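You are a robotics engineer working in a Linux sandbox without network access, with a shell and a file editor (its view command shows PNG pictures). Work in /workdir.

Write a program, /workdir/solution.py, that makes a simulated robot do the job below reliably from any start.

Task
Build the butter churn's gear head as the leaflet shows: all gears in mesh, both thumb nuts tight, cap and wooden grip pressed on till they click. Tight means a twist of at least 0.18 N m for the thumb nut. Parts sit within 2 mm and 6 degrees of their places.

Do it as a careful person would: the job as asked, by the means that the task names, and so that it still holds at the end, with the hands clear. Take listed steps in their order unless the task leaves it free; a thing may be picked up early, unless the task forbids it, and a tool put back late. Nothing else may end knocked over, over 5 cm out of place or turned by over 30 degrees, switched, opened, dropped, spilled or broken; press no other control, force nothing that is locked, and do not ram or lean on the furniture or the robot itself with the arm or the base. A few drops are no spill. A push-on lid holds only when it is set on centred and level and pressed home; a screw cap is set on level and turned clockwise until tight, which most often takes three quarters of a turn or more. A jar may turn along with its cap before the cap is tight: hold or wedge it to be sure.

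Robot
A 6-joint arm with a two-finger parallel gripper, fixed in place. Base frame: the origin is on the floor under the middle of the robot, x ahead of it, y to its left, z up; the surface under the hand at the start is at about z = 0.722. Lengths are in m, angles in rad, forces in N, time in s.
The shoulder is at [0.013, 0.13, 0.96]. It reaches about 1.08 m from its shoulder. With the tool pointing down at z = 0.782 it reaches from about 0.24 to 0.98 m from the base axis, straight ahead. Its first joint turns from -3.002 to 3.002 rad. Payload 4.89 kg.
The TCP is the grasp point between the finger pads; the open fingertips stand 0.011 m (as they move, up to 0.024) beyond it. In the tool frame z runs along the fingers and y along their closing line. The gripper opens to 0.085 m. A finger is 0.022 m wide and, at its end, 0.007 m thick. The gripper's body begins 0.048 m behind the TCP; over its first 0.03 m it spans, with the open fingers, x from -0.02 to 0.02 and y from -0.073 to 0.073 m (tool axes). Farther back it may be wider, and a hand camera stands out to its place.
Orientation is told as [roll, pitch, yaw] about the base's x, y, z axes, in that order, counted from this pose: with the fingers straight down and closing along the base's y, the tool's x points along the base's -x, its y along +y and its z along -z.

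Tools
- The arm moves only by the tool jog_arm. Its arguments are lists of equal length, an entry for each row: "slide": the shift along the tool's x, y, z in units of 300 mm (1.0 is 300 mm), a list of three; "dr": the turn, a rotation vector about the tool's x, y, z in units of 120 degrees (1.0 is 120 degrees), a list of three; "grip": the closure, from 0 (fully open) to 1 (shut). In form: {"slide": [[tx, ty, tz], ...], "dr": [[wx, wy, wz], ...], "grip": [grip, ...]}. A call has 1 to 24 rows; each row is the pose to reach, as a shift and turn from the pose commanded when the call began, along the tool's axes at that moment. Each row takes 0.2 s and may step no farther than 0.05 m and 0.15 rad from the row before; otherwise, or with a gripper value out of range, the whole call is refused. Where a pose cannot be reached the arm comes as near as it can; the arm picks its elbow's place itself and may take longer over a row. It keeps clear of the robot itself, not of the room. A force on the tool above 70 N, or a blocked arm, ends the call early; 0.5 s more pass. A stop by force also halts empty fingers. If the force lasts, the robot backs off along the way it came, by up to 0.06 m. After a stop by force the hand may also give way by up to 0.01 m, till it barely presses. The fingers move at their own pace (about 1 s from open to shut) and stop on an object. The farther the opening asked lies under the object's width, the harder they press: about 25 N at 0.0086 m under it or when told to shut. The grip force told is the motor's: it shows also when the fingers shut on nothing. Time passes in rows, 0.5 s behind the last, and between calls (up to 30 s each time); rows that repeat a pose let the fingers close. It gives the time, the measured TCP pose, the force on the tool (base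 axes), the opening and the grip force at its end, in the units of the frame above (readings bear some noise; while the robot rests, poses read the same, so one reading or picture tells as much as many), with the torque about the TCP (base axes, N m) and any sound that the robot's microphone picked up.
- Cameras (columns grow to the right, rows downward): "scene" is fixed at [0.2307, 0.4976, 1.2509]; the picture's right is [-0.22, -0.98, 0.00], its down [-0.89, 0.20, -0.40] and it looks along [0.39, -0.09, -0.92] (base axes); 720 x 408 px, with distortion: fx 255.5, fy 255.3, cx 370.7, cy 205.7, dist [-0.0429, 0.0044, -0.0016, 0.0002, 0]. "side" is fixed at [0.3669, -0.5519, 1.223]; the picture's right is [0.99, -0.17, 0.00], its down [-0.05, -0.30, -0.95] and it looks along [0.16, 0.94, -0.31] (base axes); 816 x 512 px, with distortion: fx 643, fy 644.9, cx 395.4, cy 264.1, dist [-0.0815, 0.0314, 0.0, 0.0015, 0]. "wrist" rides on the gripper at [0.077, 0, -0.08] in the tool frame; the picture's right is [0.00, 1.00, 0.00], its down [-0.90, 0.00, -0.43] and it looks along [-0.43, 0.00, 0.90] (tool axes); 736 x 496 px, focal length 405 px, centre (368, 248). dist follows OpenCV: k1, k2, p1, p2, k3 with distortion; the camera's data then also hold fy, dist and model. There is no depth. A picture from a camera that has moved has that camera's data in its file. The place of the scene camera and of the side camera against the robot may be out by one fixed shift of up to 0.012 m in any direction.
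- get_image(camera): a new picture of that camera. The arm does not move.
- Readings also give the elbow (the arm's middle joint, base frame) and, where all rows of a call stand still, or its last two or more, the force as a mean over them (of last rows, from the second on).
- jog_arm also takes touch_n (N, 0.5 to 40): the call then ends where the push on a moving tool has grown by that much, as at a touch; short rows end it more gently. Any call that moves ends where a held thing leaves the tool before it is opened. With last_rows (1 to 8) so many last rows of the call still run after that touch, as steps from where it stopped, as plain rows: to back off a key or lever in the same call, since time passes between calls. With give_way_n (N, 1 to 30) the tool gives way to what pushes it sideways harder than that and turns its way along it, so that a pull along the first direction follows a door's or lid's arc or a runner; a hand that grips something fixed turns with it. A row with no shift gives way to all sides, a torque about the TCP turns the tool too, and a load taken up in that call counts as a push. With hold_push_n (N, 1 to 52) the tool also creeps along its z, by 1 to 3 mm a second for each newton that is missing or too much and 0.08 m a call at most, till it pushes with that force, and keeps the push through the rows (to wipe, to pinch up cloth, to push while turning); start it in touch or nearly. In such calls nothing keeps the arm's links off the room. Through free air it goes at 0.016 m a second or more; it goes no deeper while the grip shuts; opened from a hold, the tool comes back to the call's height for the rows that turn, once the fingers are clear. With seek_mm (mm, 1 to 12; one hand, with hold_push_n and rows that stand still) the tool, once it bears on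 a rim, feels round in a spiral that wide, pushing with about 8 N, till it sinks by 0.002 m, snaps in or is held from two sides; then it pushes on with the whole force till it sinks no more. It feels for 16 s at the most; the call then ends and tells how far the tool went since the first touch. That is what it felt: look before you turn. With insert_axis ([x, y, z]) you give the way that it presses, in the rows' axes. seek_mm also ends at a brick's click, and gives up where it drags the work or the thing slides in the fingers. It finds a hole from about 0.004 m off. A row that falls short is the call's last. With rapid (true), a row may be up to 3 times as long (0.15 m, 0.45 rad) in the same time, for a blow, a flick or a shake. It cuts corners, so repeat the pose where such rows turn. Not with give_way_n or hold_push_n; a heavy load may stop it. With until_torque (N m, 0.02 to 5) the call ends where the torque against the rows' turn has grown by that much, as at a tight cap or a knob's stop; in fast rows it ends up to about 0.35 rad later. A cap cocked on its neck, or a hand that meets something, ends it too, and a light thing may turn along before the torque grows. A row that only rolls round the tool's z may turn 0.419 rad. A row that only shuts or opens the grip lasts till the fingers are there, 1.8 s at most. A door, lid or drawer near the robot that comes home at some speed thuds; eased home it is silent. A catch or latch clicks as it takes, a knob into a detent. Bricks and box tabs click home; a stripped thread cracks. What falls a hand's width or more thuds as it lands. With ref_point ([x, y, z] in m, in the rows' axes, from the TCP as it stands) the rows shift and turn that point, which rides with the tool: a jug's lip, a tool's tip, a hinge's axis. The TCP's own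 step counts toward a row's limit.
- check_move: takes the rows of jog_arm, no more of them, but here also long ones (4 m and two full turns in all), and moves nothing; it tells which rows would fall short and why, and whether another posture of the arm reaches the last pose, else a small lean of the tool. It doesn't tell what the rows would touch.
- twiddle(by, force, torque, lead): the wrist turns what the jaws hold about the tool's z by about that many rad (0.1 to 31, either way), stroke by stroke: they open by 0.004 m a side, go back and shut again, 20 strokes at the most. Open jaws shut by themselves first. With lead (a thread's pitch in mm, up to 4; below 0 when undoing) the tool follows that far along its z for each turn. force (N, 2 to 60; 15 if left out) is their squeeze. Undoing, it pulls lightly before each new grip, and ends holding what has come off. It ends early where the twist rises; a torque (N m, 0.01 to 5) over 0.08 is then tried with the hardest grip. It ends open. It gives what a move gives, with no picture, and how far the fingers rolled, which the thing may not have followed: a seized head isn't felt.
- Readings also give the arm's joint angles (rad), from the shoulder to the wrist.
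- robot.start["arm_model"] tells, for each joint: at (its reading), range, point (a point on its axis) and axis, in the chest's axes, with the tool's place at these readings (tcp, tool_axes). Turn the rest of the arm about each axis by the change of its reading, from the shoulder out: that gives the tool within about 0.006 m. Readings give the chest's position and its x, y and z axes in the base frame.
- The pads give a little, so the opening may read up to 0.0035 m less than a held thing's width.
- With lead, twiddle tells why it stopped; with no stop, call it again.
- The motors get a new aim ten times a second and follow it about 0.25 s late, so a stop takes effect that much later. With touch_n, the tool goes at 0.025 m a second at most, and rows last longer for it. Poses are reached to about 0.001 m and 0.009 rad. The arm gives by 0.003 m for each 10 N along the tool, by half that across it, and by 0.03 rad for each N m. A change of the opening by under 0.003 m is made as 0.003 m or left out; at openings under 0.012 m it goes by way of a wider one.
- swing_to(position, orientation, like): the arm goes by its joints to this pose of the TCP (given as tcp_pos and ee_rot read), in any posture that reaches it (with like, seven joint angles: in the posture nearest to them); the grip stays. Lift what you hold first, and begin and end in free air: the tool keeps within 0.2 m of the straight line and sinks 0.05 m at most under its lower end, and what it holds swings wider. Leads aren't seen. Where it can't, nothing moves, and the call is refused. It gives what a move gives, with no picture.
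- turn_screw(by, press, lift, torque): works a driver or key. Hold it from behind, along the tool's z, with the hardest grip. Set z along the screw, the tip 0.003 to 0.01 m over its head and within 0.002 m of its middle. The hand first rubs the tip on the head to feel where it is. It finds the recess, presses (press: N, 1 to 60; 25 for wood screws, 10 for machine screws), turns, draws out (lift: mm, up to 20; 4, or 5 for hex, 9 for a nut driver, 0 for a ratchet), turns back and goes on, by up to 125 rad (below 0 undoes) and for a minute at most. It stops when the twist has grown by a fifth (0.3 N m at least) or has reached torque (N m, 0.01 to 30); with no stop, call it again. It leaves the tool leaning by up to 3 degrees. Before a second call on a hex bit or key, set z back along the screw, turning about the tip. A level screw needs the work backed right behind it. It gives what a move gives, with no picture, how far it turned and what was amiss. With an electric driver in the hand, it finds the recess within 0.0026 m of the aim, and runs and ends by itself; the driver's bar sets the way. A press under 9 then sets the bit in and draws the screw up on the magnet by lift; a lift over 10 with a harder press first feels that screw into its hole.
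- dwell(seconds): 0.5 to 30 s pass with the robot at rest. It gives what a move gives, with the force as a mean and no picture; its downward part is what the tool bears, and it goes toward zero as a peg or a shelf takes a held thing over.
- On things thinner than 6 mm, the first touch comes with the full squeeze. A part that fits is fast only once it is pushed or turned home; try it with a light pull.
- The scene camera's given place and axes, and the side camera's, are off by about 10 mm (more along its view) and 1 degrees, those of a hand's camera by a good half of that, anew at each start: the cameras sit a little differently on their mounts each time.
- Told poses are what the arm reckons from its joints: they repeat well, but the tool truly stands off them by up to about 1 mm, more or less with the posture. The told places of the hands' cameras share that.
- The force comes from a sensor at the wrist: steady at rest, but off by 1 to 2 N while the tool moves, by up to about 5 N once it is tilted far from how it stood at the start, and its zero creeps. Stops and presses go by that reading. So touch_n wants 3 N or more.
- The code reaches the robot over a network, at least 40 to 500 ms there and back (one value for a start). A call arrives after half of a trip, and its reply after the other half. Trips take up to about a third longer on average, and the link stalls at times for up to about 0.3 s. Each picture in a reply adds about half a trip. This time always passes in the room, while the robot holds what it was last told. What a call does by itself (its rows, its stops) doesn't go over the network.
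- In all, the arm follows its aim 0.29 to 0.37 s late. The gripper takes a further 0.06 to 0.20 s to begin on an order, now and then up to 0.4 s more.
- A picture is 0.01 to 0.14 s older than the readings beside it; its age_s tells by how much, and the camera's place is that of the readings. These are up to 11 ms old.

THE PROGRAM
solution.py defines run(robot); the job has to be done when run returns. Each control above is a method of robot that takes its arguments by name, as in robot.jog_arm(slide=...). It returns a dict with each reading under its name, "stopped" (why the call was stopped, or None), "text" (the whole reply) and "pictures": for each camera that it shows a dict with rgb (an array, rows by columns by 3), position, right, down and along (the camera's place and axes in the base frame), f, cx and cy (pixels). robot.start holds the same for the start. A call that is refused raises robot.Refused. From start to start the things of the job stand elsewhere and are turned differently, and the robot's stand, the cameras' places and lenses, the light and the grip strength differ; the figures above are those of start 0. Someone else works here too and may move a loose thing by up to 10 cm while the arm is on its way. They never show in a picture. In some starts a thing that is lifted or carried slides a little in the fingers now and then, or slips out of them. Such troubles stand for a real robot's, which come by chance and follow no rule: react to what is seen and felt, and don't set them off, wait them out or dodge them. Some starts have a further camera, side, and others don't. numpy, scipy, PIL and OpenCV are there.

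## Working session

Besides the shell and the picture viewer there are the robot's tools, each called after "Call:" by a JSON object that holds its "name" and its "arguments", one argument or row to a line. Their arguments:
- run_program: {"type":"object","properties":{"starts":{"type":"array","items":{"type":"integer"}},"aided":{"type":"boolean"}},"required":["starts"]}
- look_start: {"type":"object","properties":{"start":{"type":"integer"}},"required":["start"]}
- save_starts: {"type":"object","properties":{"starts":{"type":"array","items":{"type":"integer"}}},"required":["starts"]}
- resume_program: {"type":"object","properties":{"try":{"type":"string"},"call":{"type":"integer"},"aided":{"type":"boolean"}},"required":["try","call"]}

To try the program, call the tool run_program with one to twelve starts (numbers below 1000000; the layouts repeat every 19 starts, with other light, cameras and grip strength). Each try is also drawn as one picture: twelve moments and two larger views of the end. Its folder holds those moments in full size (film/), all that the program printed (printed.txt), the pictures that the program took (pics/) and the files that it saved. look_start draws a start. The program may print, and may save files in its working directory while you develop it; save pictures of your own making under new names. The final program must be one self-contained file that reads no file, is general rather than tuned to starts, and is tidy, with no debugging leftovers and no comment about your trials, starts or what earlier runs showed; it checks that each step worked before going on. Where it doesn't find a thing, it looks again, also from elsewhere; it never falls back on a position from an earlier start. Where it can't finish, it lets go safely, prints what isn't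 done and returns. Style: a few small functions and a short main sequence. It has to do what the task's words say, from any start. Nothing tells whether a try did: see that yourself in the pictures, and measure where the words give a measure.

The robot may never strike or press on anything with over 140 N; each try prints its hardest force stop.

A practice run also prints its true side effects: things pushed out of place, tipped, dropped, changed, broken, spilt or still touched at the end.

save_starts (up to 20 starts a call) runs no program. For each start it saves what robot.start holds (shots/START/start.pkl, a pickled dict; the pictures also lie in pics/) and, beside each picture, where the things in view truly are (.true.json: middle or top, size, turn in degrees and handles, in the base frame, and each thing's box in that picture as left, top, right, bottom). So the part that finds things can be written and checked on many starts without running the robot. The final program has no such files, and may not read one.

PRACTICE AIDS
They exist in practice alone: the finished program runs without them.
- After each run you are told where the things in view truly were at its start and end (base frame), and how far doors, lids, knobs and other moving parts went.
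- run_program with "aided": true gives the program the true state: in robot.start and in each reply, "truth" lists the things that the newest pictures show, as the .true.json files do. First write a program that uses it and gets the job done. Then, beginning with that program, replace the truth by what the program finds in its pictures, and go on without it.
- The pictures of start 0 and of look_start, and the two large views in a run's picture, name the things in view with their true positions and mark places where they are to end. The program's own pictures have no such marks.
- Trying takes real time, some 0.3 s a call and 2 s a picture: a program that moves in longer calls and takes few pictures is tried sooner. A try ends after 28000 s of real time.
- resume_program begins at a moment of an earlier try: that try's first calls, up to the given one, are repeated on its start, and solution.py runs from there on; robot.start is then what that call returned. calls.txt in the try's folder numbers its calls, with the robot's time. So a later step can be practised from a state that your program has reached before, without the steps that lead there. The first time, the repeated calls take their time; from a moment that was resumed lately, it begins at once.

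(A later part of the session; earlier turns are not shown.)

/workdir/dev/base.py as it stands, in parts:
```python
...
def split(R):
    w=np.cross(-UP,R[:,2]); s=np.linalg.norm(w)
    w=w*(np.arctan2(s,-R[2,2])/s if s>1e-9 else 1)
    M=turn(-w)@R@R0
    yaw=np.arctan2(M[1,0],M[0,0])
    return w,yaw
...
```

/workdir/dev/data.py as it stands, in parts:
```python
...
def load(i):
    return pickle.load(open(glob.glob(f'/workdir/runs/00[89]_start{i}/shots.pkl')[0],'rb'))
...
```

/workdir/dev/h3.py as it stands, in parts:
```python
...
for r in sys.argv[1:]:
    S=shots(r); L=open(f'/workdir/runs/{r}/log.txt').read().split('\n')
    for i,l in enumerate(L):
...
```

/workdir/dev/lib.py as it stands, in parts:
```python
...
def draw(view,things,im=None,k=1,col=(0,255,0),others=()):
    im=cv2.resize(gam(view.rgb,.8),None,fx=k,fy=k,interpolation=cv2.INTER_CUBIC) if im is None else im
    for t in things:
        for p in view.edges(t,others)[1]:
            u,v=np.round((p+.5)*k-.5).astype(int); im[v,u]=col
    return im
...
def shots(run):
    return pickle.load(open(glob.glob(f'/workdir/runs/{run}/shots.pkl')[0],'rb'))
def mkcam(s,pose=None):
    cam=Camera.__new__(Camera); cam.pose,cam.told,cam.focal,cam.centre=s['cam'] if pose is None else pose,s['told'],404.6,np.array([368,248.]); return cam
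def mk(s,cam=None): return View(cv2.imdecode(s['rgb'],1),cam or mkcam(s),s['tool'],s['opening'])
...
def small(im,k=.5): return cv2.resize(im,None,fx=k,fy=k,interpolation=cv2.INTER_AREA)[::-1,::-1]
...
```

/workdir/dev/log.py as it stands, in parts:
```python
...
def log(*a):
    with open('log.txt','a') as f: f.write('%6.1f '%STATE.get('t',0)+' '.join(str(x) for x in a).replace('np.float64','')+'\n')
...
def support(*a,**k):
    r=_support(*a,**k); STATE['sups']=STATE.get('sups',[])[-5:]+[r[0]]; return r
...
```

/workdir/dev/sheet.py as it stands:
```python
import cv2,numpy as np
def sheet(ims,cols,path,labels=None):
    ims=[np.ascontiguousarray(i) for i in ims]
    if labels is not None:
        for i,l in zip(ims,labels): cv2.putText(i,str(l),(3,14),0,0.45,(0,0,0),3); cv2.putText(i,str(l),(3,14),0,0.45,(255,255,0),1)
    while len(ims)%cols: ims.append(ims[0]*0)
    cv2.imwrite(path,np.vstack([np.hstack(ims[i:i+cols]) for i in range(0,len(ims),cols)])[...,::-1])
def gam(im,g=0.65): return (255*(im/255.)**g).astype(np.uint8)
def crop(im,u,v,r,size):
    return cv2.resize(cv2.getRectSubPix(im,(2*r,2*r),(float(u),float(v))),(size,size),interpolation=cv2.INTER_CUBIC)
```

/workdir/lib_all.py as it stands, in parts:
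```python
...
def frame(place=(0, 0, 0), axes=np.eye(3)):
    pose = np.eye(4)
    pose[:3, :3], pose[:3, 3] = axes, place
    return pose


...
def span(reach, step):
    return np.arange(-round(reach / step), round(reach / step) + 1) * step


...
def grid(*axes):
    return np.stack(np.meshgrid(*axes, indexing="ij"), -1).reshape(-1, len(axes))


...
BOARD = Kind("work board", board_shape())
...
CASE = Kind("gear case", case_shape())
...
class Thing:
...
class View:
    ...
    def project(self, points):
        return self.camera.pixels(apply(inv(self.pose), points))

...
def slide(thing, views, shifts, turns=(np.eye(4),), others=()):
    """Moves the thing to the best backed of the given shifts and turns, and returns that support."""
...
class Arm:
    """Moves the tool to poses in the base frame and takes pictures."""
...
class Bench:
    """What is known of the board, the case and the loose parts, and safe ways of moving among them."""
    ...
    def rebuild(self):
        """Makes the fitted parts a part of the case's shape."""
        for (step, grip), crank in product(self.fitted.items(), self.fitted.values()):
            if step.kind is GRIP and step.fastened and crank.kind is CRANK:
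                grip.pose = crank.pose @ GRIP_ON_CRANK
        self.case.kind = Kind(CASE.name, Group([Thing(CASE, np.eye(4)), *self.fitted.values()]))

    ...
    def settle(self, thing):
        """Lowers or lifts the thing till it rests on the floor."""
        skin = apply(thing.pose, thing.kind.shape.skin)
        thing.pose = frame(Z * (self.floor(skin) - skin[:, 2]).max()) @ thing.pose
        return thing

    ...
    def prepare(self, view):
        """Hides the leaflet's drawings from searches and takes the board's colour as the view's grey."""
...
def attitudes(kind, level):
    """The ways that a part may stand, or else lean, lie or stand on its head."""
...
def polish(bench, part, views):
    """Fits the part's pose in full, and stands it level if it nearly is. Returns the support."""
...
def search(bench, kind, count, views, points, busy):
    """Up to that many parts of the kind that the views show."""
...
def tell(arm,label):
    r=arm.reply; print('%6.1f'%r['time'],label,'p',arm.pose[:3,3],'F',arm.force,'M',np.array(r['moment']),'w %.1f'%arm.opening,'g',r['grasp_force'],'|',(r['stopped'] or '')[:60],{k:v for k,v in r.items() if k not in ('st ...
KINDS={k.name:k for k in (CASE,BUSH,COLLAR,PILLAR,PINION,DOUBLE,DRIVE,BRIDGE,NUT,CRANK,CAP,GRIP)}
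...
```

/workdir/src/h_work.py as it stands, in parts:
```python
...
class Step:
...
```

```bash
cd /workdir && dev/lg 036_start134 'DROP' 2 30; echo; dev/lg 036_start138 'DROP' 2 22; echo; dev/lg 036_start135 'DROP' 14 20
```

```text
 220.5 DROP pinion at [607.66 245.57 860.21]
 222.5 TROUBLE in thread_on dropped call 91 shot 33
 232.1 REFIND case [0. 0. 0. 0. 0. 0.] s [0.59 0.59 0.58] ERR [-0. -0.2 -0.1] truetilt 1 yaw -144 shot 35
 245.5 case [0.07 -0.04 0.6 -0.04 0.09 0.03] s 0.62 ERR [-0.1 -0.3 0.5] truetilt 1 yaw -144
 245.5 inspect NONE s 0.06 shot 37
 245.5 remedy fit call 101
 254.3 scan missing ['thumb nut', 'pinion'] -> []
 269.4 located pinion [598.3 245. 743. ] tilt 132.4 yaw 109 ERR [0.3 0. 0. ] truetilt 133 yaw 109 s 0.38 shot 41
 269.4 plan None None
 269.4 plan None None
 269.4 TROUBLE in fit the pinion cannot be gripped as it lies call 111 shot 41
 283.5 REFIND case [0. 0. 0. 0. 0. 0.] s [0.53 0.54 0.52] ERR [-0.1 -0.3 0.5] truetilt 1 yaw -144 shot 43
 295.8 case [-0.32 -0.09 -0.08 0. 0.06 -0.05] s 0.61 ERR [0. -0. 0.4] truetilt 1 yaw -144
 295.8 inspect NONE s 0.06 shot 45
 295.8 remedy fit call 121
 305.0 scan missing ['pinion'] -> ['pinion']
 337.1 scan missing ['pinion'] -> ['pinion']
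 337.1 located pinion [930.9 47.9 739.5] tilt 0.0 yaw -46 ERR [-0.1 -0.1 0.5] truetilt 0 yaw 44 s 0.49 shot 49
 337.1 plan [0, 1] tip [-0. 0. 9.5]
 372.0 reached [-0.1 -0.2 0.03 -0.02 0.14 0.17] pinion [930.7 47.8 739.5] tilt 0.2 yaw -46 ERR [-0.3 -0.2 0.5] truetilt 0 yaw 44
 375.9 took w 17.6 F [-0.4 -0.1 -0.5]
 380.2 hold [-0.04 -0.01 0.03 0.04 -0.08 -0.49] s 0.63/0.63/0.64 pinion [530.2 328.6 833.8] tilt 1.4 yaw -9 ERR [0.2 -0.4 -0.2] truetilt 1 yaw 81 shot 51
 380.2 case [0.3 -0.01 0.07 0.01 0.05 -0.01] s 0.56 ERR [-0.3 -0.2 0.5] truetilt 1 yaw -144
 382.6 hold [-0.03 -0.01 0.11 0.12 -0.1 0.04] s 0.62/0.62/0.63 pinion [530.5 328.6 797.8] tilt 1.6 yaw -9 ERR [0.5 -0.4 -0.2] truetilt 1 yaw 81 shot 52
 382.6 case [-0. 0.27 -0.02 0.02 -0.01 -0.02] s 0.64 ERR [-0.1 -0.4 0.4] truetilt 1 yaw -144
 391.4 let go F [-0.3 -0.3 0. ] p [531. 328.7 785.1]
 405.2 case [-0.45 0.11 -0.35 -0.03 -0.03 0. ] s 0.60 ERR [0.4 -0.2 0.1] truetilt 1 yaw -144
 405.2 inspect [0.2 -0.03 -0.25 0.26 0.69 13.82] pinion [531.8 329.3 757.8] tilt 2.0 yaw -130 ERR [0.8 0.3 -0.2] truetilt 1 yaw 79 s 0.57 shot 54
 405.2 ===== pinion 70.6 call 153 shot 54 cpu 206
 444.4 survey shot 66

 268.8 DROP pinion at [536.63 368.94 862.61]
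 270.3 TROUBLE in thread_on dropped call 120 shot 41
 279.4 REFIND case [0. 0. 0. 0. 0. 0.] s [0.56 0.59 0.59] ERR [0.2 0.3 0.1] truetilt 0 yaw -134 shot 43
 291.8 case [-0.27 -0.04 0.27 0.02 0.15 -0.01] s 0.64 ERR [0.3 0.4 0.4] truetilt 0 yaw -134
 291.8 inspect NONE s 0.09 shot 45
 291.8 remedy fit call 130
 299.5 scan missing ['pinion'] -> []
 310.2 located pinion [544.2 391.2 760.9] tilt 178.9 yaw 165 ERR [0.2 0.2 0.9] truetilt 180 yaw 45 s 0.61 shot 49
 310.2 plan None None
 310.2 plan None None
 310.2 TROUBLE in fit the pinion cannot be gripped as it lies call 140 shot 49
 322.6 REFIND case [0. 0. 0. 0. 0. 0.] s [0.58 0.58 0.58] ERR [0.3 0.4 0.4] truetilt 0 yaw -134 shot 51
 333.9 case [0.07 -0.04 -0.1 -0.03 0.09 0.15] s 0.60 ERR [0.2 0.3 0.2] truetilt 0 yaw -134
 333.9 inspect NONE s 0.07 shot 53
 333.9 remedy fit call 150
 341.6 located pinion [544.5 390.9 761. ] tilt 179.0 yaw 165 ERR [0.5 -0.1 1. ] truetilt 180 yaw 45 s 0.60 shot 55
 341.6 plan None None
 341.6 plan None None
 341.6 TROUBLE in fit the pinion cannot be gripped as it lies call 155 shot 55
 353.2 REFIND case [0. 0. 0. 0. 0. 0.] s [0.58 0.58 0.58] ERR [0.2 0.3 0.2] truetilt 0 yaw -134 shot 57
 364.4 case [0.04 0.19 0.06 -0. -0.02 -0.09] s 0.64 ERR [0.3 0.2 0.3] truetilt 0 yaw -134
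 364.4 inspect NONE s 0.08 shot 59

2007.2 DROP wooden grip at [556.06 433.85 937.8 ]
2008.9 TROUBLE in thread_on dropped call 928 shot 278
2019.0 REFIND case [0. 0. 0. 0. 0. 0.] s [0.43 0.43 0.43] ERR [0.1 -0.2 -0.5] truetilt 0 yaw 142 shot 280
2039.4 case [-0. -0.41 -0.22 -0. 0.03 0.02] s 0.48 ERR [0.4 0.2 -0.7] truetilt 0 yaw 142
2039.4 inspect NONE s 0.10 shot 282
2039.4 remedy fit call 939
2053.1 scan missing ['wooden grip'] -> []
2083.1 scan missing ['axle cap'] -> ['axle cap']
2083.1 located wooden grip [530.7 432. 764.5] tilt 86.0 yaw 176 ERR [-0.3 -0. -0.5] truetilt 86 yaw -125 s 0.76 shot 286
2083.1 plan None None
2083.1 plan None None
2083.1 TROUBLE in fit the wooden grip cannot be gripped as it lies call 950 shot 286
2124.5 REFIND case [0. 0. 0. 0. 0. 0.] s [0.47 0.48 0.48] ERR [0.4 0.2 -0.7] truetilt 0 yaw 142 shot 288
2146.9 case [0.08 -0.05 -0.05 -0.01 -0.05 0.1 ] s 0.47 ERR [0.3 0.2 -0.7] truetilt 0 yaw 142
2146.9 inspect NONE s 0.11 shot 290
2146.9 remedy fit call 963
2158.9 scan missing ['axle cap'] -> ['axle cap']
2158.9 located wooden grip [530.6 432.1 764.6] tilt 85.7 yaw 145 ERR [-0.4 0.1 -0.4] truetilt 86 yaw -125 s 0.73 shot 292
2158.9 plan None None
2158.9 plan None None
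```

```bash
cd /workdir && dev/lg 036_start140 'DROP' 11 26; echo; dev/lg 036_start133 'DROP' 14 40; echo; dev/lg 036_start141 'DROP' 14 26
```

```text
1461.9 DROP thumb nut at [646.42 189.31 870. ]
1463.6 TROUBLE in thread_on dropped call 694 shot 209
1473.2 REFIND case [0. 0. 0. 0. 0. 0.] s [0.45 0.45 0.43] ERR [-0.2 -1. 1. ] truetilt 1 yaw -158 shot 211
1491.1 case [-0.17 -0.4 -0.37 0.06 0.14 0.12] s 0.49 ERR [-0.3 -0.6 0.6] truetilt 1 yaw -158
1491.1 inspect NONE s 0.07 shot 213
1491.1 remedy fit call 704
1501.6 scan missing ['thumb nut'] -> ['thumb nut']
1538.7 survey shot 227
1538.7 scan missing ['thumb nut'] -> []
1553.2 located thumb nut [720.8 158.5 738.6] tilt 179.3 yaw -180 ERR [0.8 -0.5 0.6] truetilt 180 yaw 151 s 0.74 shot 229
1553.2 plan None None
1553.2 plan [59, 30] tip [4.09 3.54 2.24]
1573.5 reached [0.21 0.28 -0.06 -0.04 0.03 -0. ] thumb nut [720.6 158.8 738.6] tilt 179.4 yaw -180 ERR [0.6 -0.2 0.6] truetilt 180 yaw 151
1577.1 took w 26.5 F [-0.9 1.2 -2. ]
1577.1 SET_DOWN
1577.1 TROUBLE in set_down there is no place to lay the thumb nut down call 747 shot 230
1589.0 REFIND case [0. 0. 0. 0. 0. 0.] s [0.42 0.43 0.42] ERR [-0.3 -0.6 0.6] truetilt 1 yaw -158 shot 232
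1589.0 SET_DOWN
1589.0 TROUBLE in set_down there is no place to lay the thumb nut down call 752 shot 232
1609.0 REFIND case [0. 0. 0. 0. 0. 0.] s [0.37 0.4 0.39] ERR [-0.3 -0.6 0.6] truetilt 1 yaw -158 shot 234
1609.0 SET_DOWN
1609.0 TROUBLE in set_down there is no place to lay the thumb nut down call 757 shot 234
1627.8 REFIND case [0. 0. 0. 0. 0. 0.] s [0.41 0.41 0.4 ] ERR [-0.3 -0.6 0.6] truetilt 1 yaw -158 shot 236
1627.8 SET_DOWN
1627.8 TROUBLE in set_down there is no place to lay the thumb nut down call 762 shot 236
1646.7 REFIND case [0. 0. 0. 0. 0. 0.] s [0.44 0.44 0.43] ERR [-0.3 -0.6 0.6] truetilt 1 yaw -158 shot 238

2404.0 DROP axle cap at [443.62 496.46 797.87]
2405.9 TROUBLE in take dropped call 985 shot 289
2416.8 REFIND case [0. 0. 0. 0. 0. 0.] s [0.52 0.53 0.47] ERR [-0.8 0.2 1.3] truetilt 1 yaw -149 shot 291
2442.1 case [-0.17 0.23 -0.25 0.02 0.04 0.03] s 0.57 ERR [-0.6 0. 1.1] truetilt 1 yaw -149
2442.1 inspect NONE s 0.08 shot 293
2442.1 remedy fit call 995
2457.0 scan missing ['axle cap'] -> []
2467.0 located axle cap [411. 540.3 734.3] tilt 85.9 yaw -39 ERR [-0. 0.3 1.3] truetilt 87 yaw -134 s 0.73 shot 297
2467.0 plan [58, 30] tip [-4.63 -1.21 2.5 ]
2486.7 STOP call 1012 row 2: the force on the tool passed its limit at 70 N (the readings are from after the st p [438.3 494.6 777. ] F [-0.7 1.4 1.6] w 33.3
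2486.7 TROUBLE in reach_for the arm stopped on its way (row 2: the force on the tool passed its limit at 70 N (the readings are from after the stop)) call 1012 shot 298
2499.5 REFIND case [0. 0. 0. 0. 0. 0.] s [0.38 0.38 0.37] ERR [-0.6 0. 1.1] truetilt 1 yaw -149 shot 300
2526.6 case [-0.35 -0.05 -0.11 -0.07 -0.04 -0.01] s 0.39 ERR [-0.2 0.2 1. ] truetilt 1 yaw -149
2526.6 inspect NONE s 0.07 shot 302
2526.6 remedy fit call 1024
2549.8 located axle cap [410.5 540.8 734.8] tilt 19.6 yaw -90 ERR [-0.5 0.8 1.8] truetilt 87 yaw -134 s 0.64 shot 304
2549.8 plan [17, 10] tip [0.1 -0.17 5.27]
2570.3 reached [0.36 -0.01 -0.03 -0.02 0.02 0. ] axle cap [410.5 540.5 734.7] tilt 19.7 yaw -90 ERR [-0.5 0.5 1.7] truetilt 87 yaw -134
2572.3 let go F [0.9 -0.7 1. ] p [414.5 535.8 755.4]
2576.1 TROUBLE in take the fingers missed the axle cap call 1039 shot 305
2588.4 REFIND case [0. 0. 0. 0. 0. 0.] s [0.45 0.45 0.45] ERR [-0.2 0.2 1. ] truetilt 1 yaw -149 shot 307
2615.3 case [-0.02 0.12 -0.31 -0.05 -0.16 -0.06] s 0.50 ERR [-0. 0.2 0.6] truetilt 1 yaw -149
2615.3 inspect NONE s 0.09 shot 309
2615.3 remedy fit call 1051
2631.4 located axle cap [404.3 543.6 735. ] tilt 34.8 yaw -108 ERR [-1.7 1.6 2. ] truetilt 90 yaw -147 s 0.60 shot 311
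2631.4 plan [35, 1] tip [-0. 0. 3.25]
2648.7 reached [3.57 -0.41 2.49 0.03 -0. 0. ] axle cap [402.6 539.6 735. ] tilt 34.8 yaw -108 ERR [-3.4 -2.4 2. ] truetilt 90 yaw -147
2652.7 took w 23.5 F [-0.2 0.4 -0.1]
2656.7 hold SLID [0.08 -0.15 -5.92 -0.01 0.05 -0. ] s 0.23/0.41/0.42 axle cap [645.5 429.6 876.6] tilt 1.6 yaw -148 ERR [-3.5 0.6 -1.4] truetilt 70 yaw 173 shot 313
2656.7 case [0.1 0.08 0.4 0. 0.08 0.01] s 0.60 ERR [-0.1 0. 1. ] truetilt 1 yaw -149
2659.9 hold [-0.1 -0.03 0.02 -0.06 -0.15 -0. ] s 0.21/0.27/0.36 axle cap [646.4 429.6 846.7] tilt 1.4 yaw -148 ERR [-3.6 0.6 -1.3] truetilt 70 yaw 173 shot 314
2659.9 case [0.06 -0.21 0.05 -0.06 -0.02 0.04] s 0.53 ERR [-0.3 0.1 1.1] truetilt 1 yaw -149
2664.7 STOP call 1071 row 7: touch p [646.9 430.3 864.1] F [1.3 -0.2 0.9] w 23.5
2676.0 STOP call 1072 row 4: it sank and bears again, or is held from two sides p [651.7 428.3 857.3] F [-0.2 -1.4 2.4] w 17.3
2677.8 STOP call 1073 row 5: touch p [650.7 429.3 857.9] F [2.3 -1.6 3.2] w 17.3
2677.8 let go F [2.3 -1.6 3.2] p [650.7 429.3 857.9]
2692.0 case [0.64 -0.57 -0.08 -0.06 -0.11 0.4 ] s 0.42 ERR [1. 0.3 1. ] truetilt 1 yaw -149
2692.0 inspect NONE s 0.06 shot 316
2692.0 remedy fit call 1080
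2745.1 survey shot 328

2537.8 DROP axle cap at [230.05 574.26 840.22]
2540.0 TROUBLE in thread_on dropped call 963 shot 287
2551.7 REFIND case [0.04 0.21 0.92 -0.31 0.19 -0.07] s [0.51 0.53 0.54] shot 289
2581.1 case [-0.32 -0.33 -0.86 0.11 -0.01 0.04] s 0.56 
2581.1 inspect NONE s 0.08 shot 291
2581.1 remedy fit call 974
2597.4 scan missing ['axle cap'] -> []
2609.6 located axle cap [194.6 587.8 734.6] tilt 0.8 yaw 0 s 0.73 shot 295
2609.6 plan [6, 6] tip [0.3 0.52 0.28]
2623.8 reached [-0. 0.05 0.12 -0.05 -0.06 0. ] axle cap [194.6 587.8 734.7] tilt 0.7 yaw 0 
2628.0 took w 21.7 F [-0.2 -0.6 -1.1]
2632.1 hold [-0. 0.09 0.09 -0.37 -0.12 -0. ] s 0.69/0.69/0.68 axle cap [530.1 512.3 883.1] tilt 0.6 yaw -2 ERR [0.1 0.3 4.1] truetilt 179 yaw 11 shot 297
2632.1 case [0.57 0.02 0.35 -0.02 -0.01 -0. ] s 0.53 ERR [0.1 0.2 -0.5] truetilt 0 yaw -122
2635.9 hold [-0.02 -0.05 0.1 -0.01 -0.21 -0. ] s 0.76/0.76/0.73 axle cap [529.8 511.6 848.1] tilt 0.3 yaw -2 ERR [-0.2 0.6 4.1] truetilt 180 yaw 11 shot 298
2635.9 case [0.11 -0.14 0.21 -0.01 0.02 -0.06] s 0.46 ERR [-0.1 0.1 -0.3] truetilt 0 yaw -122
2641.0 STOP call 998 row 4: touch p [528.4 509. 859.7] F [0.4 -0.1 -0.3] w 21.7
2660.7 STOP call 1000 row 5: touch p [527.5 509.9 859.4] F [0.2 -0.6 -0.5] w 21.7
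2680.4 STOP call 1002 row 4: touch p [526. 511. 859.3] F [0.2 -0.4 0. ] w 21.7
2693.1 STOP call 1003 row 4: it sank and bears again, or is held from two sides p [515.5 513.3 854.3] F [-0.1 -0.1 -0.1] w 21.7
2694.9 STOP call 1004 row 4: touch p [516. 513.5 854.5] F [0.1 0.1 -0.7] w 21.7
2707.6 STOP call 1005 row 4: it sank and bears again, or is held from two sides p [508.2 517.6 848.3] F [-0.6 0.2 -0.4] w 21.7
2709.6 STOP call 1006 row 5: touch p [510.5 517.6 848.9] F [-1.5 0.3 1.1] w 21.7
2709.6 let go F [-1.5 0.3 1.1] p [510.5 517.6 848.9]
2724.3 case [-0.27 0.52 -0.17 -0.06 -0.16 0.17] s 0.44 ERR [0.6 0.2 -0.5] truetilt 0 yaw -122
2724.3 inspect NONE s 0.08 shot 300
2724.3 remedy fit call 1013
```

```bash
cd /workdir && cat > dev/sh2.py <<'E'
# dev/sh2.py scale RUN:shot ...
from lib import *
import sys
k=float(sys.argv[1]); ims=[];lab=[];C={}
for a in sys.argv[2:]:
    r,n=a.split(':'); S=C.setdefault(r,None) or shots(r); C[r]=S
    im=gam(cv2.imdecode(S[int(n)-1]['rgb'],1),.8)[98:398,168:568]
    ims.append(small(im,k)); lab.append(a[-7:])
sheet(ims,3,'/workdir/pics/t.png',lab)
E
./py dev/sh2.py 1.25 036_start134:40 036_start138:48 036_start135:285 036_start133:296 036_start133:304 036_start141:295
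```

```text
(no output)
```

View /workdir/pics/t.png

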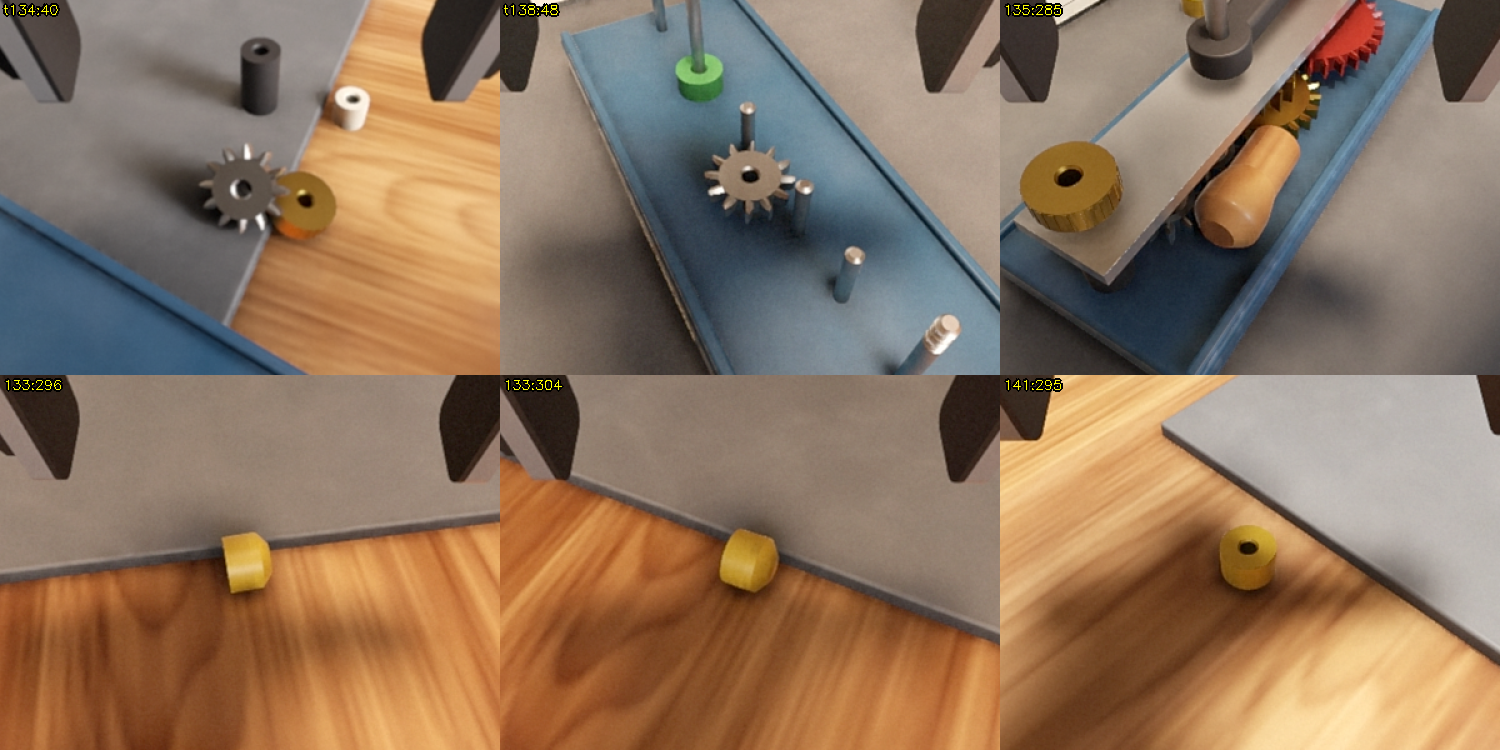

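```bash
cd /workdir && for f in runs/02[1-8]_*/log.txt runs/035_*/log.txt; do grep -H -B3 -E "TROUBLE.*(left the tool|slipped)" $f | grep -E "took|left the|slipped|located" | sed -E 's/runs\///; s/\/log.txt//; s/the commanded pose is now the measured one//; s/stopped in //' | cut -c1-170; done | head -70
```

```text
022_start60- 710.2    STOP call 317 row 11: the held thing left the tool;  HEARD thud p [ 512.6  393.6 1048.4] F [-0.5  0.8  0.6] w 0.0
022_start60: 710.2 TROUBLE in refind_case the arm stopped on its way (row 11: the held thing left the tool; ) call 317 shot 98
022_start62- 361.7    STOP call 169 row 6: the held thing left the tool;   p [186.3 651.7 861.3] F [-0.4  0.   0.6] w 0.0
022_start62: 361.7 TROUBLE in take the arm stopped on its way (row 6: the held thing left the tool; ) call 169 shot 53
022_start68- 261.2    STOP call 117 row 6: the held thing left the tool;   p [684.4 442.4 824. ] F [-0.3  0.3  0. ] w 0.0
022_start68: 261.2 TROUBLE in take the arm stopped on its way (row 6: the held thing left the tool; ) call 117 shot 41
022_start68- 631.6 took w 17.5 F [-0.1  0.5 -0.4]
022_start68- 634.0    STOP call 311 row 9: the held thing left the tool;  HEARD thud p [505.6 252.5 875.9] F [0.  0.4 0.7] w 0.0
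022_start68: 634.0 TROUBLE in thread_on the arm stopped on its way (row 9: the held thing left the tool; ) call 311 shot 88
022_start69- 455.6    STOP call 220 row 13: the held thing left the tool;  HEARD thud p [433.6 675.2 848.5] F [ 0.4 -0.5  0.4] w 0.0
022_start69: 455.6 TROUBLE in set_down the arm stopped on its way (row 13: the held thing left the tool; ) call 220 shot 69
022_start69- 570.9 took w 14.9 F [ 0.9 -0.8 -3.4]
022_start69- 573.5    STOP call 275 row 10: the held thing left the tool;  HEARD thud p [552.4 446.3 943.4] F [ 1.1 -1.2  0.5] w 0.0
022_start69: 573.5 TROUBLE in thread_on the arm stopped on its way (row 10: the held thing left the tool; ) call 275 shot 85
023_start81- 645.4 took w 17.2 F [-0.2  1.1 -0.9]
023_start81- 648.2    STOP call 232 row 9: the held thing left the tool;  HEARD thud p [680.8 272.5 877.6] F [-0.6  0.2  0.2] w 0.0
023_start81: 648.2 TROUBLE in thread_on the arm stopped on its way (row 9: the held thing left the tool; ) call 232 shot 67
023_start81- 770.2 took w 15.6 F [ 0.1  0.9 -0.5]
023_start81- 771.6    STOP call 288 row 3: the held thing left the tool;   p [736.6 340.4 856.4] F [-0.2  1.   0.1] w 0.0
023_start81: 771.6 TROUBLE in thread_on the arm stopped on its way (row 3: the held thing left the tool; ) call 288 shot 83
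023_start81- 897.8    STOP call 342 row 6: the held thing left the tool;   p [586.9 159.9 808.7] F [ 0.4  0.2 -0.5] w 0.0
023_start81: 897.8 TROUBLE in take the arm stopped on its way (row 6: the held thing left the tool; ) call 342 shot 99
023_start90- 295.8 took w 20.0 F [-0.3 -0.5 -1.7]
023_start90- 297.3    STOP call 143 row 4: the held thing left the tool;   p [482.3 499.2 901. ] F [-0.6 -0.3  0.3] w 0.0
023_start90: 297.3 TROUBLE in thread_on the arm stopped on its way (row 4: the held thing left the tool; ) call 143 shot 46
023_start90-1101.3 took w 26.9 F [-0.7 -0.2 -1.1]
023_start90-1104.0    STOP call 437 row 8: the held thing left the tool;  HEARD thud p [886.6 294.2 878.2] F [-0.8 -0.3  0. ] w 0.0
023_start90:1104.0 TROUBLE in thread_on the arm stopped on its way (row 8: the held thing left the tool; ) call 437 shot 125
023_start92- 403.7 took w 14.8 F [ 0.1 -1.  -3.4]
023_start92- 405.9    STOP call 173 row 6: the held thing left the tool;  HEARD thud p [356.8 737.  947.8] F [-0.4 -0.2 -0.1] w 0.0
023_start92: 405.9 TROUBLE in thread_on the arm stopped on its way (row 6: the held thing left the tool; ) call 173 shot 53
023_start92-1140.0 took w 26.8 F [ 0.4 -0.1  0.1]
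023_start92-1141.0    STOP call 410 row 1: the held thing left the tool;   p [861.1 232.1 825.6] F [ 0.2 -0.4 -0.9] w 0.0
023_start92:1141.0 TROUBLE in thread_on the arm stopped on its way (row 1: the held thing left the tool; ) call 410 shot 116
023_start93- 529.4 took w 17.7 F [-0.2  0.6 -1. ]
023_start93- 531.6    STOP call 231 row 8: the held thing left the tool;  HEARD thud p [778.1 456.2 878.7] F [-0.7 -0.1 -0.3] w 0.0
023_start93: 531.6 TROUBLE in thread_on the arm stopped on its way (row 8: the held thing left the tool; ) call 231 shot 76
023_start93- 664.5 took w 18.0 F [ 0.7  0.  -0.3]
023_start93- 666.3    STOP call 283 row 6: the held thing left the tool;  HEARD thud p [818.8 421.9 878.2] F [ 1.2 -0.6 -0.4] w 0.0
023_start93: 666.3 TROUBLE in thread_on the arm stopped on its way (row 6: the held thing left the tool; ) call 283 shot 94
023_start94- 871.9 took w 26.9 F [-0.8 -0.1 -0.7]
023_start94- 873.7    STOP call 424 row 5: the held thing left the tool;  HEARD thud p [610.6 211.2 869.5] F [-0.6  0.   0. ] w 0.0
023_start94: 873.7 TROUBLE in thread_on the arm stopped on its way (row 5: the held thing left the tool; ) call 424 shot 139
027_start90-2190.4    STOP call 815 row 5: the held thing left the tool;   p [543.9 679.6 811.3] F [-0.8 -1.3 -0.9] w 0.0
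027_start90:2190.4 TROUBLE in take the arm stopped on its way (row 5: the held thing left the tool; ) call 815 shot 64
028_start105- 148.5 took w 20.7 F [ 0.2 -0.5 -0.8]
028_start105- 151.2    STOP call 63 row 10: the held thing left the tool;  HEARD thud p [361.1 628.3 904.4] F [ 0.  -0.3  0.1] w 0.0
028_start105: 151.2 TROUBLE in thread_on the arm stopped on its way (row 10: the held thing left the tool; ) call 63 shot 25
028_start105- 224.0    STOP call 91 row 6: the held thing left the tool;   p [304.4 647.8 819.4] F [ 0.8 -0.8 -1.4] w 0.0
028_start105: 224.0 TROUBLE in take the arm stopped on its way (row 6: the held thing left the tool; ) call 91 shot 34
028_start99- 621.6    STOP call 311 row 6: the held thing left the tool;   p [892.  269.7 820.7] F [-0.3 -0.1 -0.3] w 4.1
028_start99: 621.6 TROUBLE in take the arm stopped on its way (row 6: the held thing left the tool; ) call 311 shot 89
035_start131- 155.3 took w 22.0 F [ 0.2 -0.4 -0.1]
035_start131- 159.2    STOP call 61 row 17: the held thing left the tool;  HEARD thud p [711.6 505.3 904.8] F [ 0.3 -0.2  0.3] w 0.0
035_start131: 159.2 TROUBLE in thread_on the arm stopped on its way (row 17: the held thing left the tool; ) call 61 shot 25
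035_start131- 538.1 took w 19.9 F [ 0.3 -0.1 -2.6]
035_start131- 539.4    STOP call 246 row 4: the held thing left the tool;   p [495.  543.2 875.6] F [-0.1  0.3 -0.1] w 0.0
035_start131: 539.4 TROUBLE in thread_on the arm stopped on its way (row 4: the held thing left the tool; ) call 246 shot 80
```

```bash
cd /workdir && rm -rf src_036 && cp -r src src_036 && cat dev/ed.py ev dev/c2.py && ls dev && ls -la runs/036_start*/shots.pkl runs/035*/shots.pkl runs/034*/shots.pkl && free -m
```

```text
import re
def sub(f,a,b):
    s=open(f).read(); assert s.count(a)==1,(f,a,s.count(a)); open(f,'w').write(s.replace(a,b))
def subfun(f,name,new):
    s=open(f).read(); m=re.search(r'^def %s\(.*?\n(?=\n\n\S|\n*\Z)'%name,s,re.S|re.M); assert m,name
    open(f,'w').write(s[:m.start()]+new.strip('\n')+'\n'+s[m.end():])
#!/bin/bash
cd /workdir; (./py dev/c2.py 19 20 21 22 24 25 26 27 38 23 28 > /tmp/a.txt 2>&1 & ./py dev/c2.py 31 32 33 34 35 36 37 50 29 30 > /tmp/b.txt 2>&1; wait; cat /tmp/a.txt /tmp/b.txt)
import lib
from lib import *
import os,time,sys
for d in sorted(glob.glob('/workdir/runs/01[5679]*')):
    r=os.path.basename(d)
    if not os.path.exists(d+'/state.pkl') or (sys.argv[1:] and not any(r.endswith(a) for a in sys.argv[1:])): continue
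    bench,S,view=bench_of(r); V=[view(s) for s in S if s['tag']=='survey']; lib.DEBUG=[]
    T=list({(t['name'],tuple(np.round(t['centre'],2))):t for s in S for t in s['truth'] if t['name'] in KINDS and t['name']!='gear case'}.values())
    t0=time.time(); scan(bench,V,apply(bench.board.pose,np.array([0,-110,0.])),560); out=[]; sc=[]
    for t in T:
        c=1000*np.array(t['centre']); m=[p for p in bench.parts if p.kind.name==t['name'] and np.linalg.norm(p.middle-c)<15]
        if not m: out.append('MISS %s t%d %s'%(t['name'],t['tilt'],[('%.2f %.2f'%(x[1],x[3]),x[5]) for x in lib.DEBUG if x[0]==t['name'] and np.linalg.norm(x[2][:2]-c[:2])<30])); continue
        p=m[0]; e=np.linalg.norm(p.middle-c); tl=np.degrees(p.tilt); tt=t['tilt']
        if p.kind in TUBES: tl,tt=min(tl,180-tl),min(tt,180-tt)
        s=[x[3] for x in lib.DEBUG if x[4] is p][0]; sc.append(s)
        if e>2.5 or abs(tl-tt)>4 or s<(.33 if p.kind.teeth else .5): out.append('%s e%.1f t%d/%d s%.2f'%(t['name'],e,tl,tt,s))
    false=[(x[0][:6],round(x[3],2)) for x in lib.DEBUG if x[5] and x[3]>(.3 if KINDS[x[0]].teeth else .45) and not any(t['name']==x[0] and np.linalg.norm(x[4].middle-1000*np.array(t['centre']))<15 for t in T)]
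    print(r[4:],'%.0fs'%(time.time()-t0),len(bench.parts),'; '.join(out),'FALSE' if false else '',str(false).replace('np.float64','') if false else '',flush=True)
b1.py
b2.py
b3.py
b4.py
b5.py
b6.py
ba.py
base.py
boards.pkl
c1.py
c10.py
c2.py
c3.py
c4.py
c5.py
c6.py
c7.py
c8.py
c9.py
cal.pkl
data.py
dv.py
e1.py
e2.py
e3.py
e4.py
e5.py
ed.py
fix006.npy
fix006b.npy
fix007.npy
fix007b.npy
g1.py
g2.py
g3.py
g4.py
g5.py
g6.py
geo.py
h1.py
h2.py
h3.py
hooks.py
lg
lib.py
log.py
m0.py
m1.py
m2.py
m3.py
m4.py
m5.py
m6.py
mock.py
mv.py
p1.py
paths.pkl
pv.py
resume.py
sh.py
sh2.py
sheet.py
show.py
sv.py
t1.py
t10.py
t11.py
t12.py
t2.py
t3.py
t4.py
t5.py
t6.py
t7.py
t8.py
t9.py
tr.py
vis.py
x_crank.py
x_drops.py
x_gripviews.py
x_paths.py
-rw-r--r-- 1 agent agent  15905832 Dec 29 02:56 runs/034_start116/shots.pkl
-rw-r--r-- 1 agent agent  14336075 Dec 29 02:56 runs/034_start117/shots.pkl
-rw-r--r-- 1 agent agent  18709559 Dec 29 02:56 runs/034_start136/shots.pkl
-rw-r--r-- 1 agent agent  16182841 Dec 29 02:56 runs/034_start155/shots.pkl
-rw-r--r-- 1 agent agent  77151492 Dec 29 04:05 runs/035_start120/shots.pkl
-rw-r--r-- 1 agent agent  79512039 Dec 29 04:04 runs/035_start126/shots.pkl
-rw-r--r-- 1 agent agent  78046958 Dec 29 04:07 runs/035_start127/shots.pkl
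-rw-r--r-- 1 agent agent 100522896 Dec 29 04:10 runs/035_start129/shots.pkl
-rw-r--r-- 1 agent agent  93188999 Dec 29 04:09 runs/035_start131/shots.pkl
-rw-r--r-- 1 agent agent  75793476 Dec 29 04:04 runs/035_start174/shots.pkl
-rw-r--r-- 1 agent agent 222654890 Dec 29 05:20 runs/036_start133/shots.pkl
-rw-r--r-- 1 agent agent  54498669 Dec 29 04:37 runs/036_start134/shots.pkl
-rw-r--r-- 1 agent agent 156410233 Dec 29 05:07 runs/036_start135/shots.pkl
-rw-r--r-- 1 agent agent  37033345 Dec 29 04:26 runs/036_start138/shots.pkl
-rw-r--r-- 1 agent agent 108228507 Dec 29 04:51 runs/036_start140/shots.pkl
-rw-r--r-- 1 agent agent 221025127 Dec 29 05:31 runs/036_start141/shots.pkl
               total        used        free      shared  buff/cache   available
Mem:            3984         284        3784          13          80        3700
Swap:              0           0           0
```

```bash
cd /workdir && cat > dev/loc_extract.py <<'E'
# extracts the close views of every 'located' event into a small data set
from lib import *
import re,sys
out=[]
for run in sys.argv[1:]:
    d='/workdir/runs/'+run; S=shots(run); call=None
    for l in open(d+'/log.txt'):
        m=re.search(r'===== .* call (\d+)',l)
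        if m: st=pickle.load(open(f'{d}/state_{m[1]}.pkl','rb'))
        m=re.search(r'located (.*?) \[(.*?)\] tilt ([\d.]+).* shot (\d+)',l)
        if m:
            n=int(m[4]); c=np.array(m[2].split(),float)
            T=[t for s in S[n-2:n] for t in s['truth'] or [] if t['name']==m[1] and np.linalg.norm(1000*np.array(t['centre'])-c)<15]
            out.append(dict(run=run,shot=n,kind=m[1],mid=c,tilt=float(m[3]),true=T[0] if T else None,state=st,shots=S[n-2:n]))
    del S
for run in sys.argv[1:]: pickle.dump([e for e in out if e['run']==run],open(f'/workdir/dev/loc_{run}.pkl','wb'))
print(len(out))
for e in out:
    t=e['true']
    if not t or t['tilt']>10 or e['tilt']>10: print(e['run'],e['shot'],e['kind'],e['tilt'],t and t['tilt'],t and np.round(e['mid']-1000*np.array(t['centre']),1))
E
./py dev/loc_extract.py 036_start133 036_start134 036_start135 036_start138 036_start140 036_start141 035_start120 035_start126 035_start127 035_start129 035_start131 035_start174
```

```text
228
036_start133 150 pillar 89.9 90 [-0.8  0.4  0.5]
036_start133 260 wooden grip 86.0 86 [-0.7  0.1  1.5]
036_start133 267 wooden grip 86.0 86 [-0.6  0.7  1. ]
036_start133 276 wooden grip 86.2 86 [-0.9  0.4  1. ]
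036_start133 288 axle cap 33.3 33 [-0.8  0.4  1.8]
036_start133 297 axle cap 85.9 87 [0.  0.3 1.3]
036_start133 304 axle cap 19.6 87 [-0.5  0.8  1.8]
036_start133 311 axle cap 34.8 90 [-1.7  1.6  2. ]
036_start134 41 pinion 132.4 133 [0.3 0.  0. ]
036_start134 68 pinion 132.1 133 [0.3 0.3 0. ]
036_start134 74 pinion 132.6 133 [0.3 0.3 0.1]
036_start134 96 pinion 132.6 133 [ 0.4  0.3 -0.4]
036_start134 118 pinion 132.6 133 [0.3 0.2 0.1]
036_start135 38 pinion 18.4 19 [0.  0.  0.2]
036_start135 45 pinion 17.3 17 [0.1 0.7 0.5]
036_start135 151 pillar 90.0 90 [ 0.3  0.3 -1.2]
036_start135 239 thumb nut 89.9 90 [ 0.  1. -1.]
036_start135 277 wooden grip 70.9 71 [ 0.1  0.4 -0.9]
036_start135 286 wooden grip 86.0 86 [-0.3  0.  -0.5]
036_start135 292 wooden grip 85.7 86 [-0.4  0.1 -0.4]
036_start135 298 wooden grip 86.0 86 [-0.5 -0.1 -0.6]
036_start135 304 wooden grip 86.4 86 [-0.3  0.  -0.7]
036_start138 49 pinion 178.9 180 [0.2 0.2 0.9]
036_start138 55 pinion 179.0 180 [ 0.5 -0.1  1. ]
036_start138 61 pinion 179.0 180 [0.4 0.1 1. ]
036_start138 67 pinion 178.8 180 [0.4 0.1 0.9]
036_start140 151 pillar 89.7 90 [ 0.4 -0.8  0.5]
036_start140 175 collar 0.0 180 [0.2 0.  1. ]
036_start140 229 thumb nut 179.3 180 [ 0.8 -0.5  0.6]
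036_start141 199 thumb nut 13.9 13 [-0.2  0.1  0.5]
036_start141 218 thumb nut 90.4 90 [-0.1 -0.5 -0.1]
036_start141 265 wooden grip 85.9 86 [ 0.1 -0.2 -0.3]
036_start141 274 wooden grip 85.7 86 [ 0.3 -0.1 -0.5]
036_start141 295 axle cap 0.8 None None
036_start141 314 axle cap 39.7 141 [-2.9 -0.9  4. ]
035_start120 32 wide bush 24.1 26 [-0.9 -0.7  0.7]
035_start120 134 wooden grip 86.2 86 [ 0.  -0.2  0.5]
035_start126 75 pillar 90.6 90 [ 0.   0.  -0.5]
035_start126 142 wooden grip 85.1 86 [ 1.1 -0.3 -0.9]
035_start127 105 thumb nut 38.5 40 [ 1.  -1.4 -0.4]
035_start127 128 wooden grip 85.9 86 [ 1.2 -0.4 -0.8]
035_start129 38 pinion 19.9 20 [0.2 0.8 0.5]
035_start129 66 pillar 90.2 90 [-0.1  0.7 -0.7]
035_start129 99 pillar 6.0 177 [-0.5  0.9 -0.3]
035_start129 162 wooden grip 85.9 86 [-1.1  0.4 -0.4]
035_start131 45 wide bush 90.1 90 [-0.8  0.5  0.6]
035_start131 48 wide bush 90.0 90 [-0.4  0.6  0.5]
035_start131 63 pinion 15.4 16 [-0.1  0.  -0.5]
035_start131 171 wooden grip 86.0 86 [-0.2 -0.3 -0.4]
035_start174 31 pinion 20.9 22 [ 0.5 -0.2  0.1]
035_start174 38 pinion 28.7 30 [-0.1 -0.5 -0.5]
035_start174 130 wooden grip 104.4 105 [ 0.1  0.  -0.3]
```

```bash
cd /workdir && cat > dev/loc.py <<'E'
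from lib import *
import lib
def events(pat='*'):
    for f in sorted(glob.glob(f'/workdir/dev/loc_{pat}.pkl')): yield from pickle.load(open(f,'rb'))
def setup(e):
    st=e['state']; arm=Arm.__new__(Arm); arm.camera=mkcam(e['shots'][0],st['cam']); arm.opening=85; arm.aim=arm.pose=e['shots'][-1]['tool']; bench=Bench(arm); bench.board,bench.case=Thing(BOARD,st['board']),Thing(CASE,st['case'])
    kind=KINDS[e['kind']]
    bench.parts=[Thing(KINDS[n],p) for n,p in st['parts'] if n!=kind.name]; bench.fitted={Step(KINDS[n],x,0):Thing(KINDS[n],p) for x,(n,p) in zip(st['xs'],st["fitted"])}; bench.rebuild(); bench.grey=st['grey']
    return bench,kind,[bench.prepare(mk(s,arm.camera)) for s in e['shots']]
def crop(v,im,c,k,r=45):
    u,w=(v.project(c)*k).astype(int); im=np.pad(im,((r*k,r*k),(r*k,r*k),(0,0))); return im[w:w+2*r*k,u:u+2*r*k][::-1,::-1]
E
cat > dev/k1.py <<'E'
from loc import *
ims=[];lab=[]
for e in events():
    if e['kind']!='axle cap': continue
    b,kind,V=setup(e); spot=frame(e['mid'])
    reach=9; shifts=grid(span(9,1.5),span(9,1.5),[0])
    res=[]
    for way in [np.eye(4)]+attitudes(kind,False):
        t=b.settle(Thing(kind,spot@way@frame(-kind.middle))); s0=slide(t,V,shifts); res.append((s0,t))
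    res.sort(key=lambda r:-r[0]); out=[]
    for s0,t in res[:10]:
        t0=t.tilt; s=polish(b,t,V); out.append('%d>%d %.2f>%.2f'%(np.degrees(t0),np.degrees(t.tilt),s0,s))
    print(e['run'][-3:],e['shot'],'true',e['true'] and e['true']['tilt'],' | '.join(out))
    if e['run'][:3]=='036':
        t=max((t for _,t in res[:10]),key=lambda t:support(t,V)[0])
        for v in V: ims.append(crop(v,draw(v,[t],k=4),t.middle,4)); lab.append(str(e['shot']))
sheet(ims,4,'/workdir/pics/t.png',lab)
E
./py dev/k1.py
```

```text
120 146 true 0 0>0 0.82>0.92 | 17>0 0.62>0.92 | 17>0 0.62>0.92 | 17>0 0.61>0.92 | 17>0 0.61>0.92 | 17>0 0.60>0.92 | 17>0 0.59>0.91 | 17>0 0.59>0.91 | 17>0 0.57>0.92 | 179>179 0.49>0.00
126 155 true 0 0>0 0.88>0.91 | 17>0 0.56>0.91 | 17>0 0.55>0.91 | 17>0 0.55>0.91 | 17>0 0.53>0.91 | 17>0 0.50>0.91 | 17>0 0.49>0.91 | 17>0 0.47>0.91 | 17>0 0.46>0.91 | 179>179 0.43>0.00
127 140 true 0 0>0 0.91>0.91 | 17>0 0.61>0.91 | 17>0 0.59>0.91 | 17>0 0.58>0.91 | 17>0 0.56>0.91 | 17>0 0.55>0.91 | 17>0 0.55>0.91 | 17>0 0.54>0.91 | 17>0 0.50>0.91 | 179>179 0.44>0.00
129 174 true 0 0>0 0.87>0.91 | 17>0 0.65>0.91 | 17>0 0.65>0.91 | 17>0 0.63>0.91 | 17>0 0.63>0.91 | 17>0 0.62>0.91 | 17>0 0.61>0.91 | 17>0 0.58>0.91 | 17>0 0.58>0.91 | 179>179 0.50>0.00
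131 183 true 0 0>0 0.90>0.90 | 17>0 0.58>0.89 | 17>0 0.52>0.90 | 17>0 0.51>0.90 | 17>0 0.51>0.90 | 17>0 0.51>0.90 | 17>0 0.47>0.90 | 17>0 0.47>0.90 | 17>0 0.43>0.90 | 71>74 0.40>0.44
174 144 true 0 0>0 0.92>0.92 | 17>0 0.62>0.92 | 17>0 0.62>0.92 | 17>0 0.57>0.92 | 17>0 0.55>0.92 | 17>10 0.55>0.71 | 17>0 0.52>0.92 | 17>0 0.51>0.92 | 17>0 0.50>0.92 | 34>30 0.42>0.54
133 288 true 33 34>33 0.73>0.91 | 34>32 0.71>0.75 | 17>32 0.67>0.91 | 51>39 0.65>0.81 | 17>20 0.60>0.61 | 137>146 0.56>0.71 | 34>35 0.54>0.61 | 51>36 0.54>0.88 | 34>34 0.53>0.58 | 137>140 0.52>0.62
133 297 true 87 34>33 0.54>0.53 | 17>14 0.51>0.52 | 51>46 0.50>0.54 | 34>35 0.50>0.53 | 88>85 0.49>0.73 | 17>11 0.47>0.50 | 51>51 0.46>0.45 | 17>16 0.46>0.48 | 51>55 0.45>0.46 | 71>79 0.45>0.59
133 304 true 87 88>94 0.55>0.66 | 34>32 0.54>0.60 | 17>19 0.52>0.64 | 88>87 0.52>0.65 | 34>32 0.52>0.56 | 34>32 0.50>0.53 | 108>104 0.50>0.54 | 71>81 0.49>0.63 | 17>19 0.49>0.57 | 17>14 0.49>0.56
133 311 true 90 34>35 0.61>0.60 | 34>32 0.54>0.57 | 71>74 0.54>0.52 | 88>89 0.53>0.64 | 34>35 0.53>0.52 | 17>14 0.52>0.60 | 34>33 0.52>0.59 | 71>73 0.52>0.54 | 51>53 0.51>0.49 | 51>49 0.51>0.54
141 286 true 0 0>0 0.79>0.79 | 17>0 0.49>0.79 | 17>0 0.48>0.79 | 17>15 0.47>0.55 | 34>37 0.42>0.45 | 17>0 0.42>0.79 | 17>0 0.41>0.80 | 179>179 0.39>0.00 | 17>14 0.39>0.44 | 34>38 0.38>0.45
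141 295 true None 179>179 0.75>0.75 | 0>0 0.48>0.73 | 17>6 0.48>0.64 | 17>13 0.45>0.54 | 17>0 0.42>0.73 | 17>1 0.42>0.73 | 17>0 0.41>0.74 | 71>70 0.41>0.43 | 17>0 0.40>0.74 | 17>1 0.40>0.73
141 314 true 141 34>39 0.81>0.89 | 137>140 0.81>0.88 | 51>39 0.73>0.89 | 137>138 0.63>0.63 | 34>33 0.61>0.63 | 34>39 0.57>0.89 | 51>42 0.57>0.74 | 51>48 0.56>0.58 | 17>15 0.53>0.56 | 17>16 0.53>0.50
```

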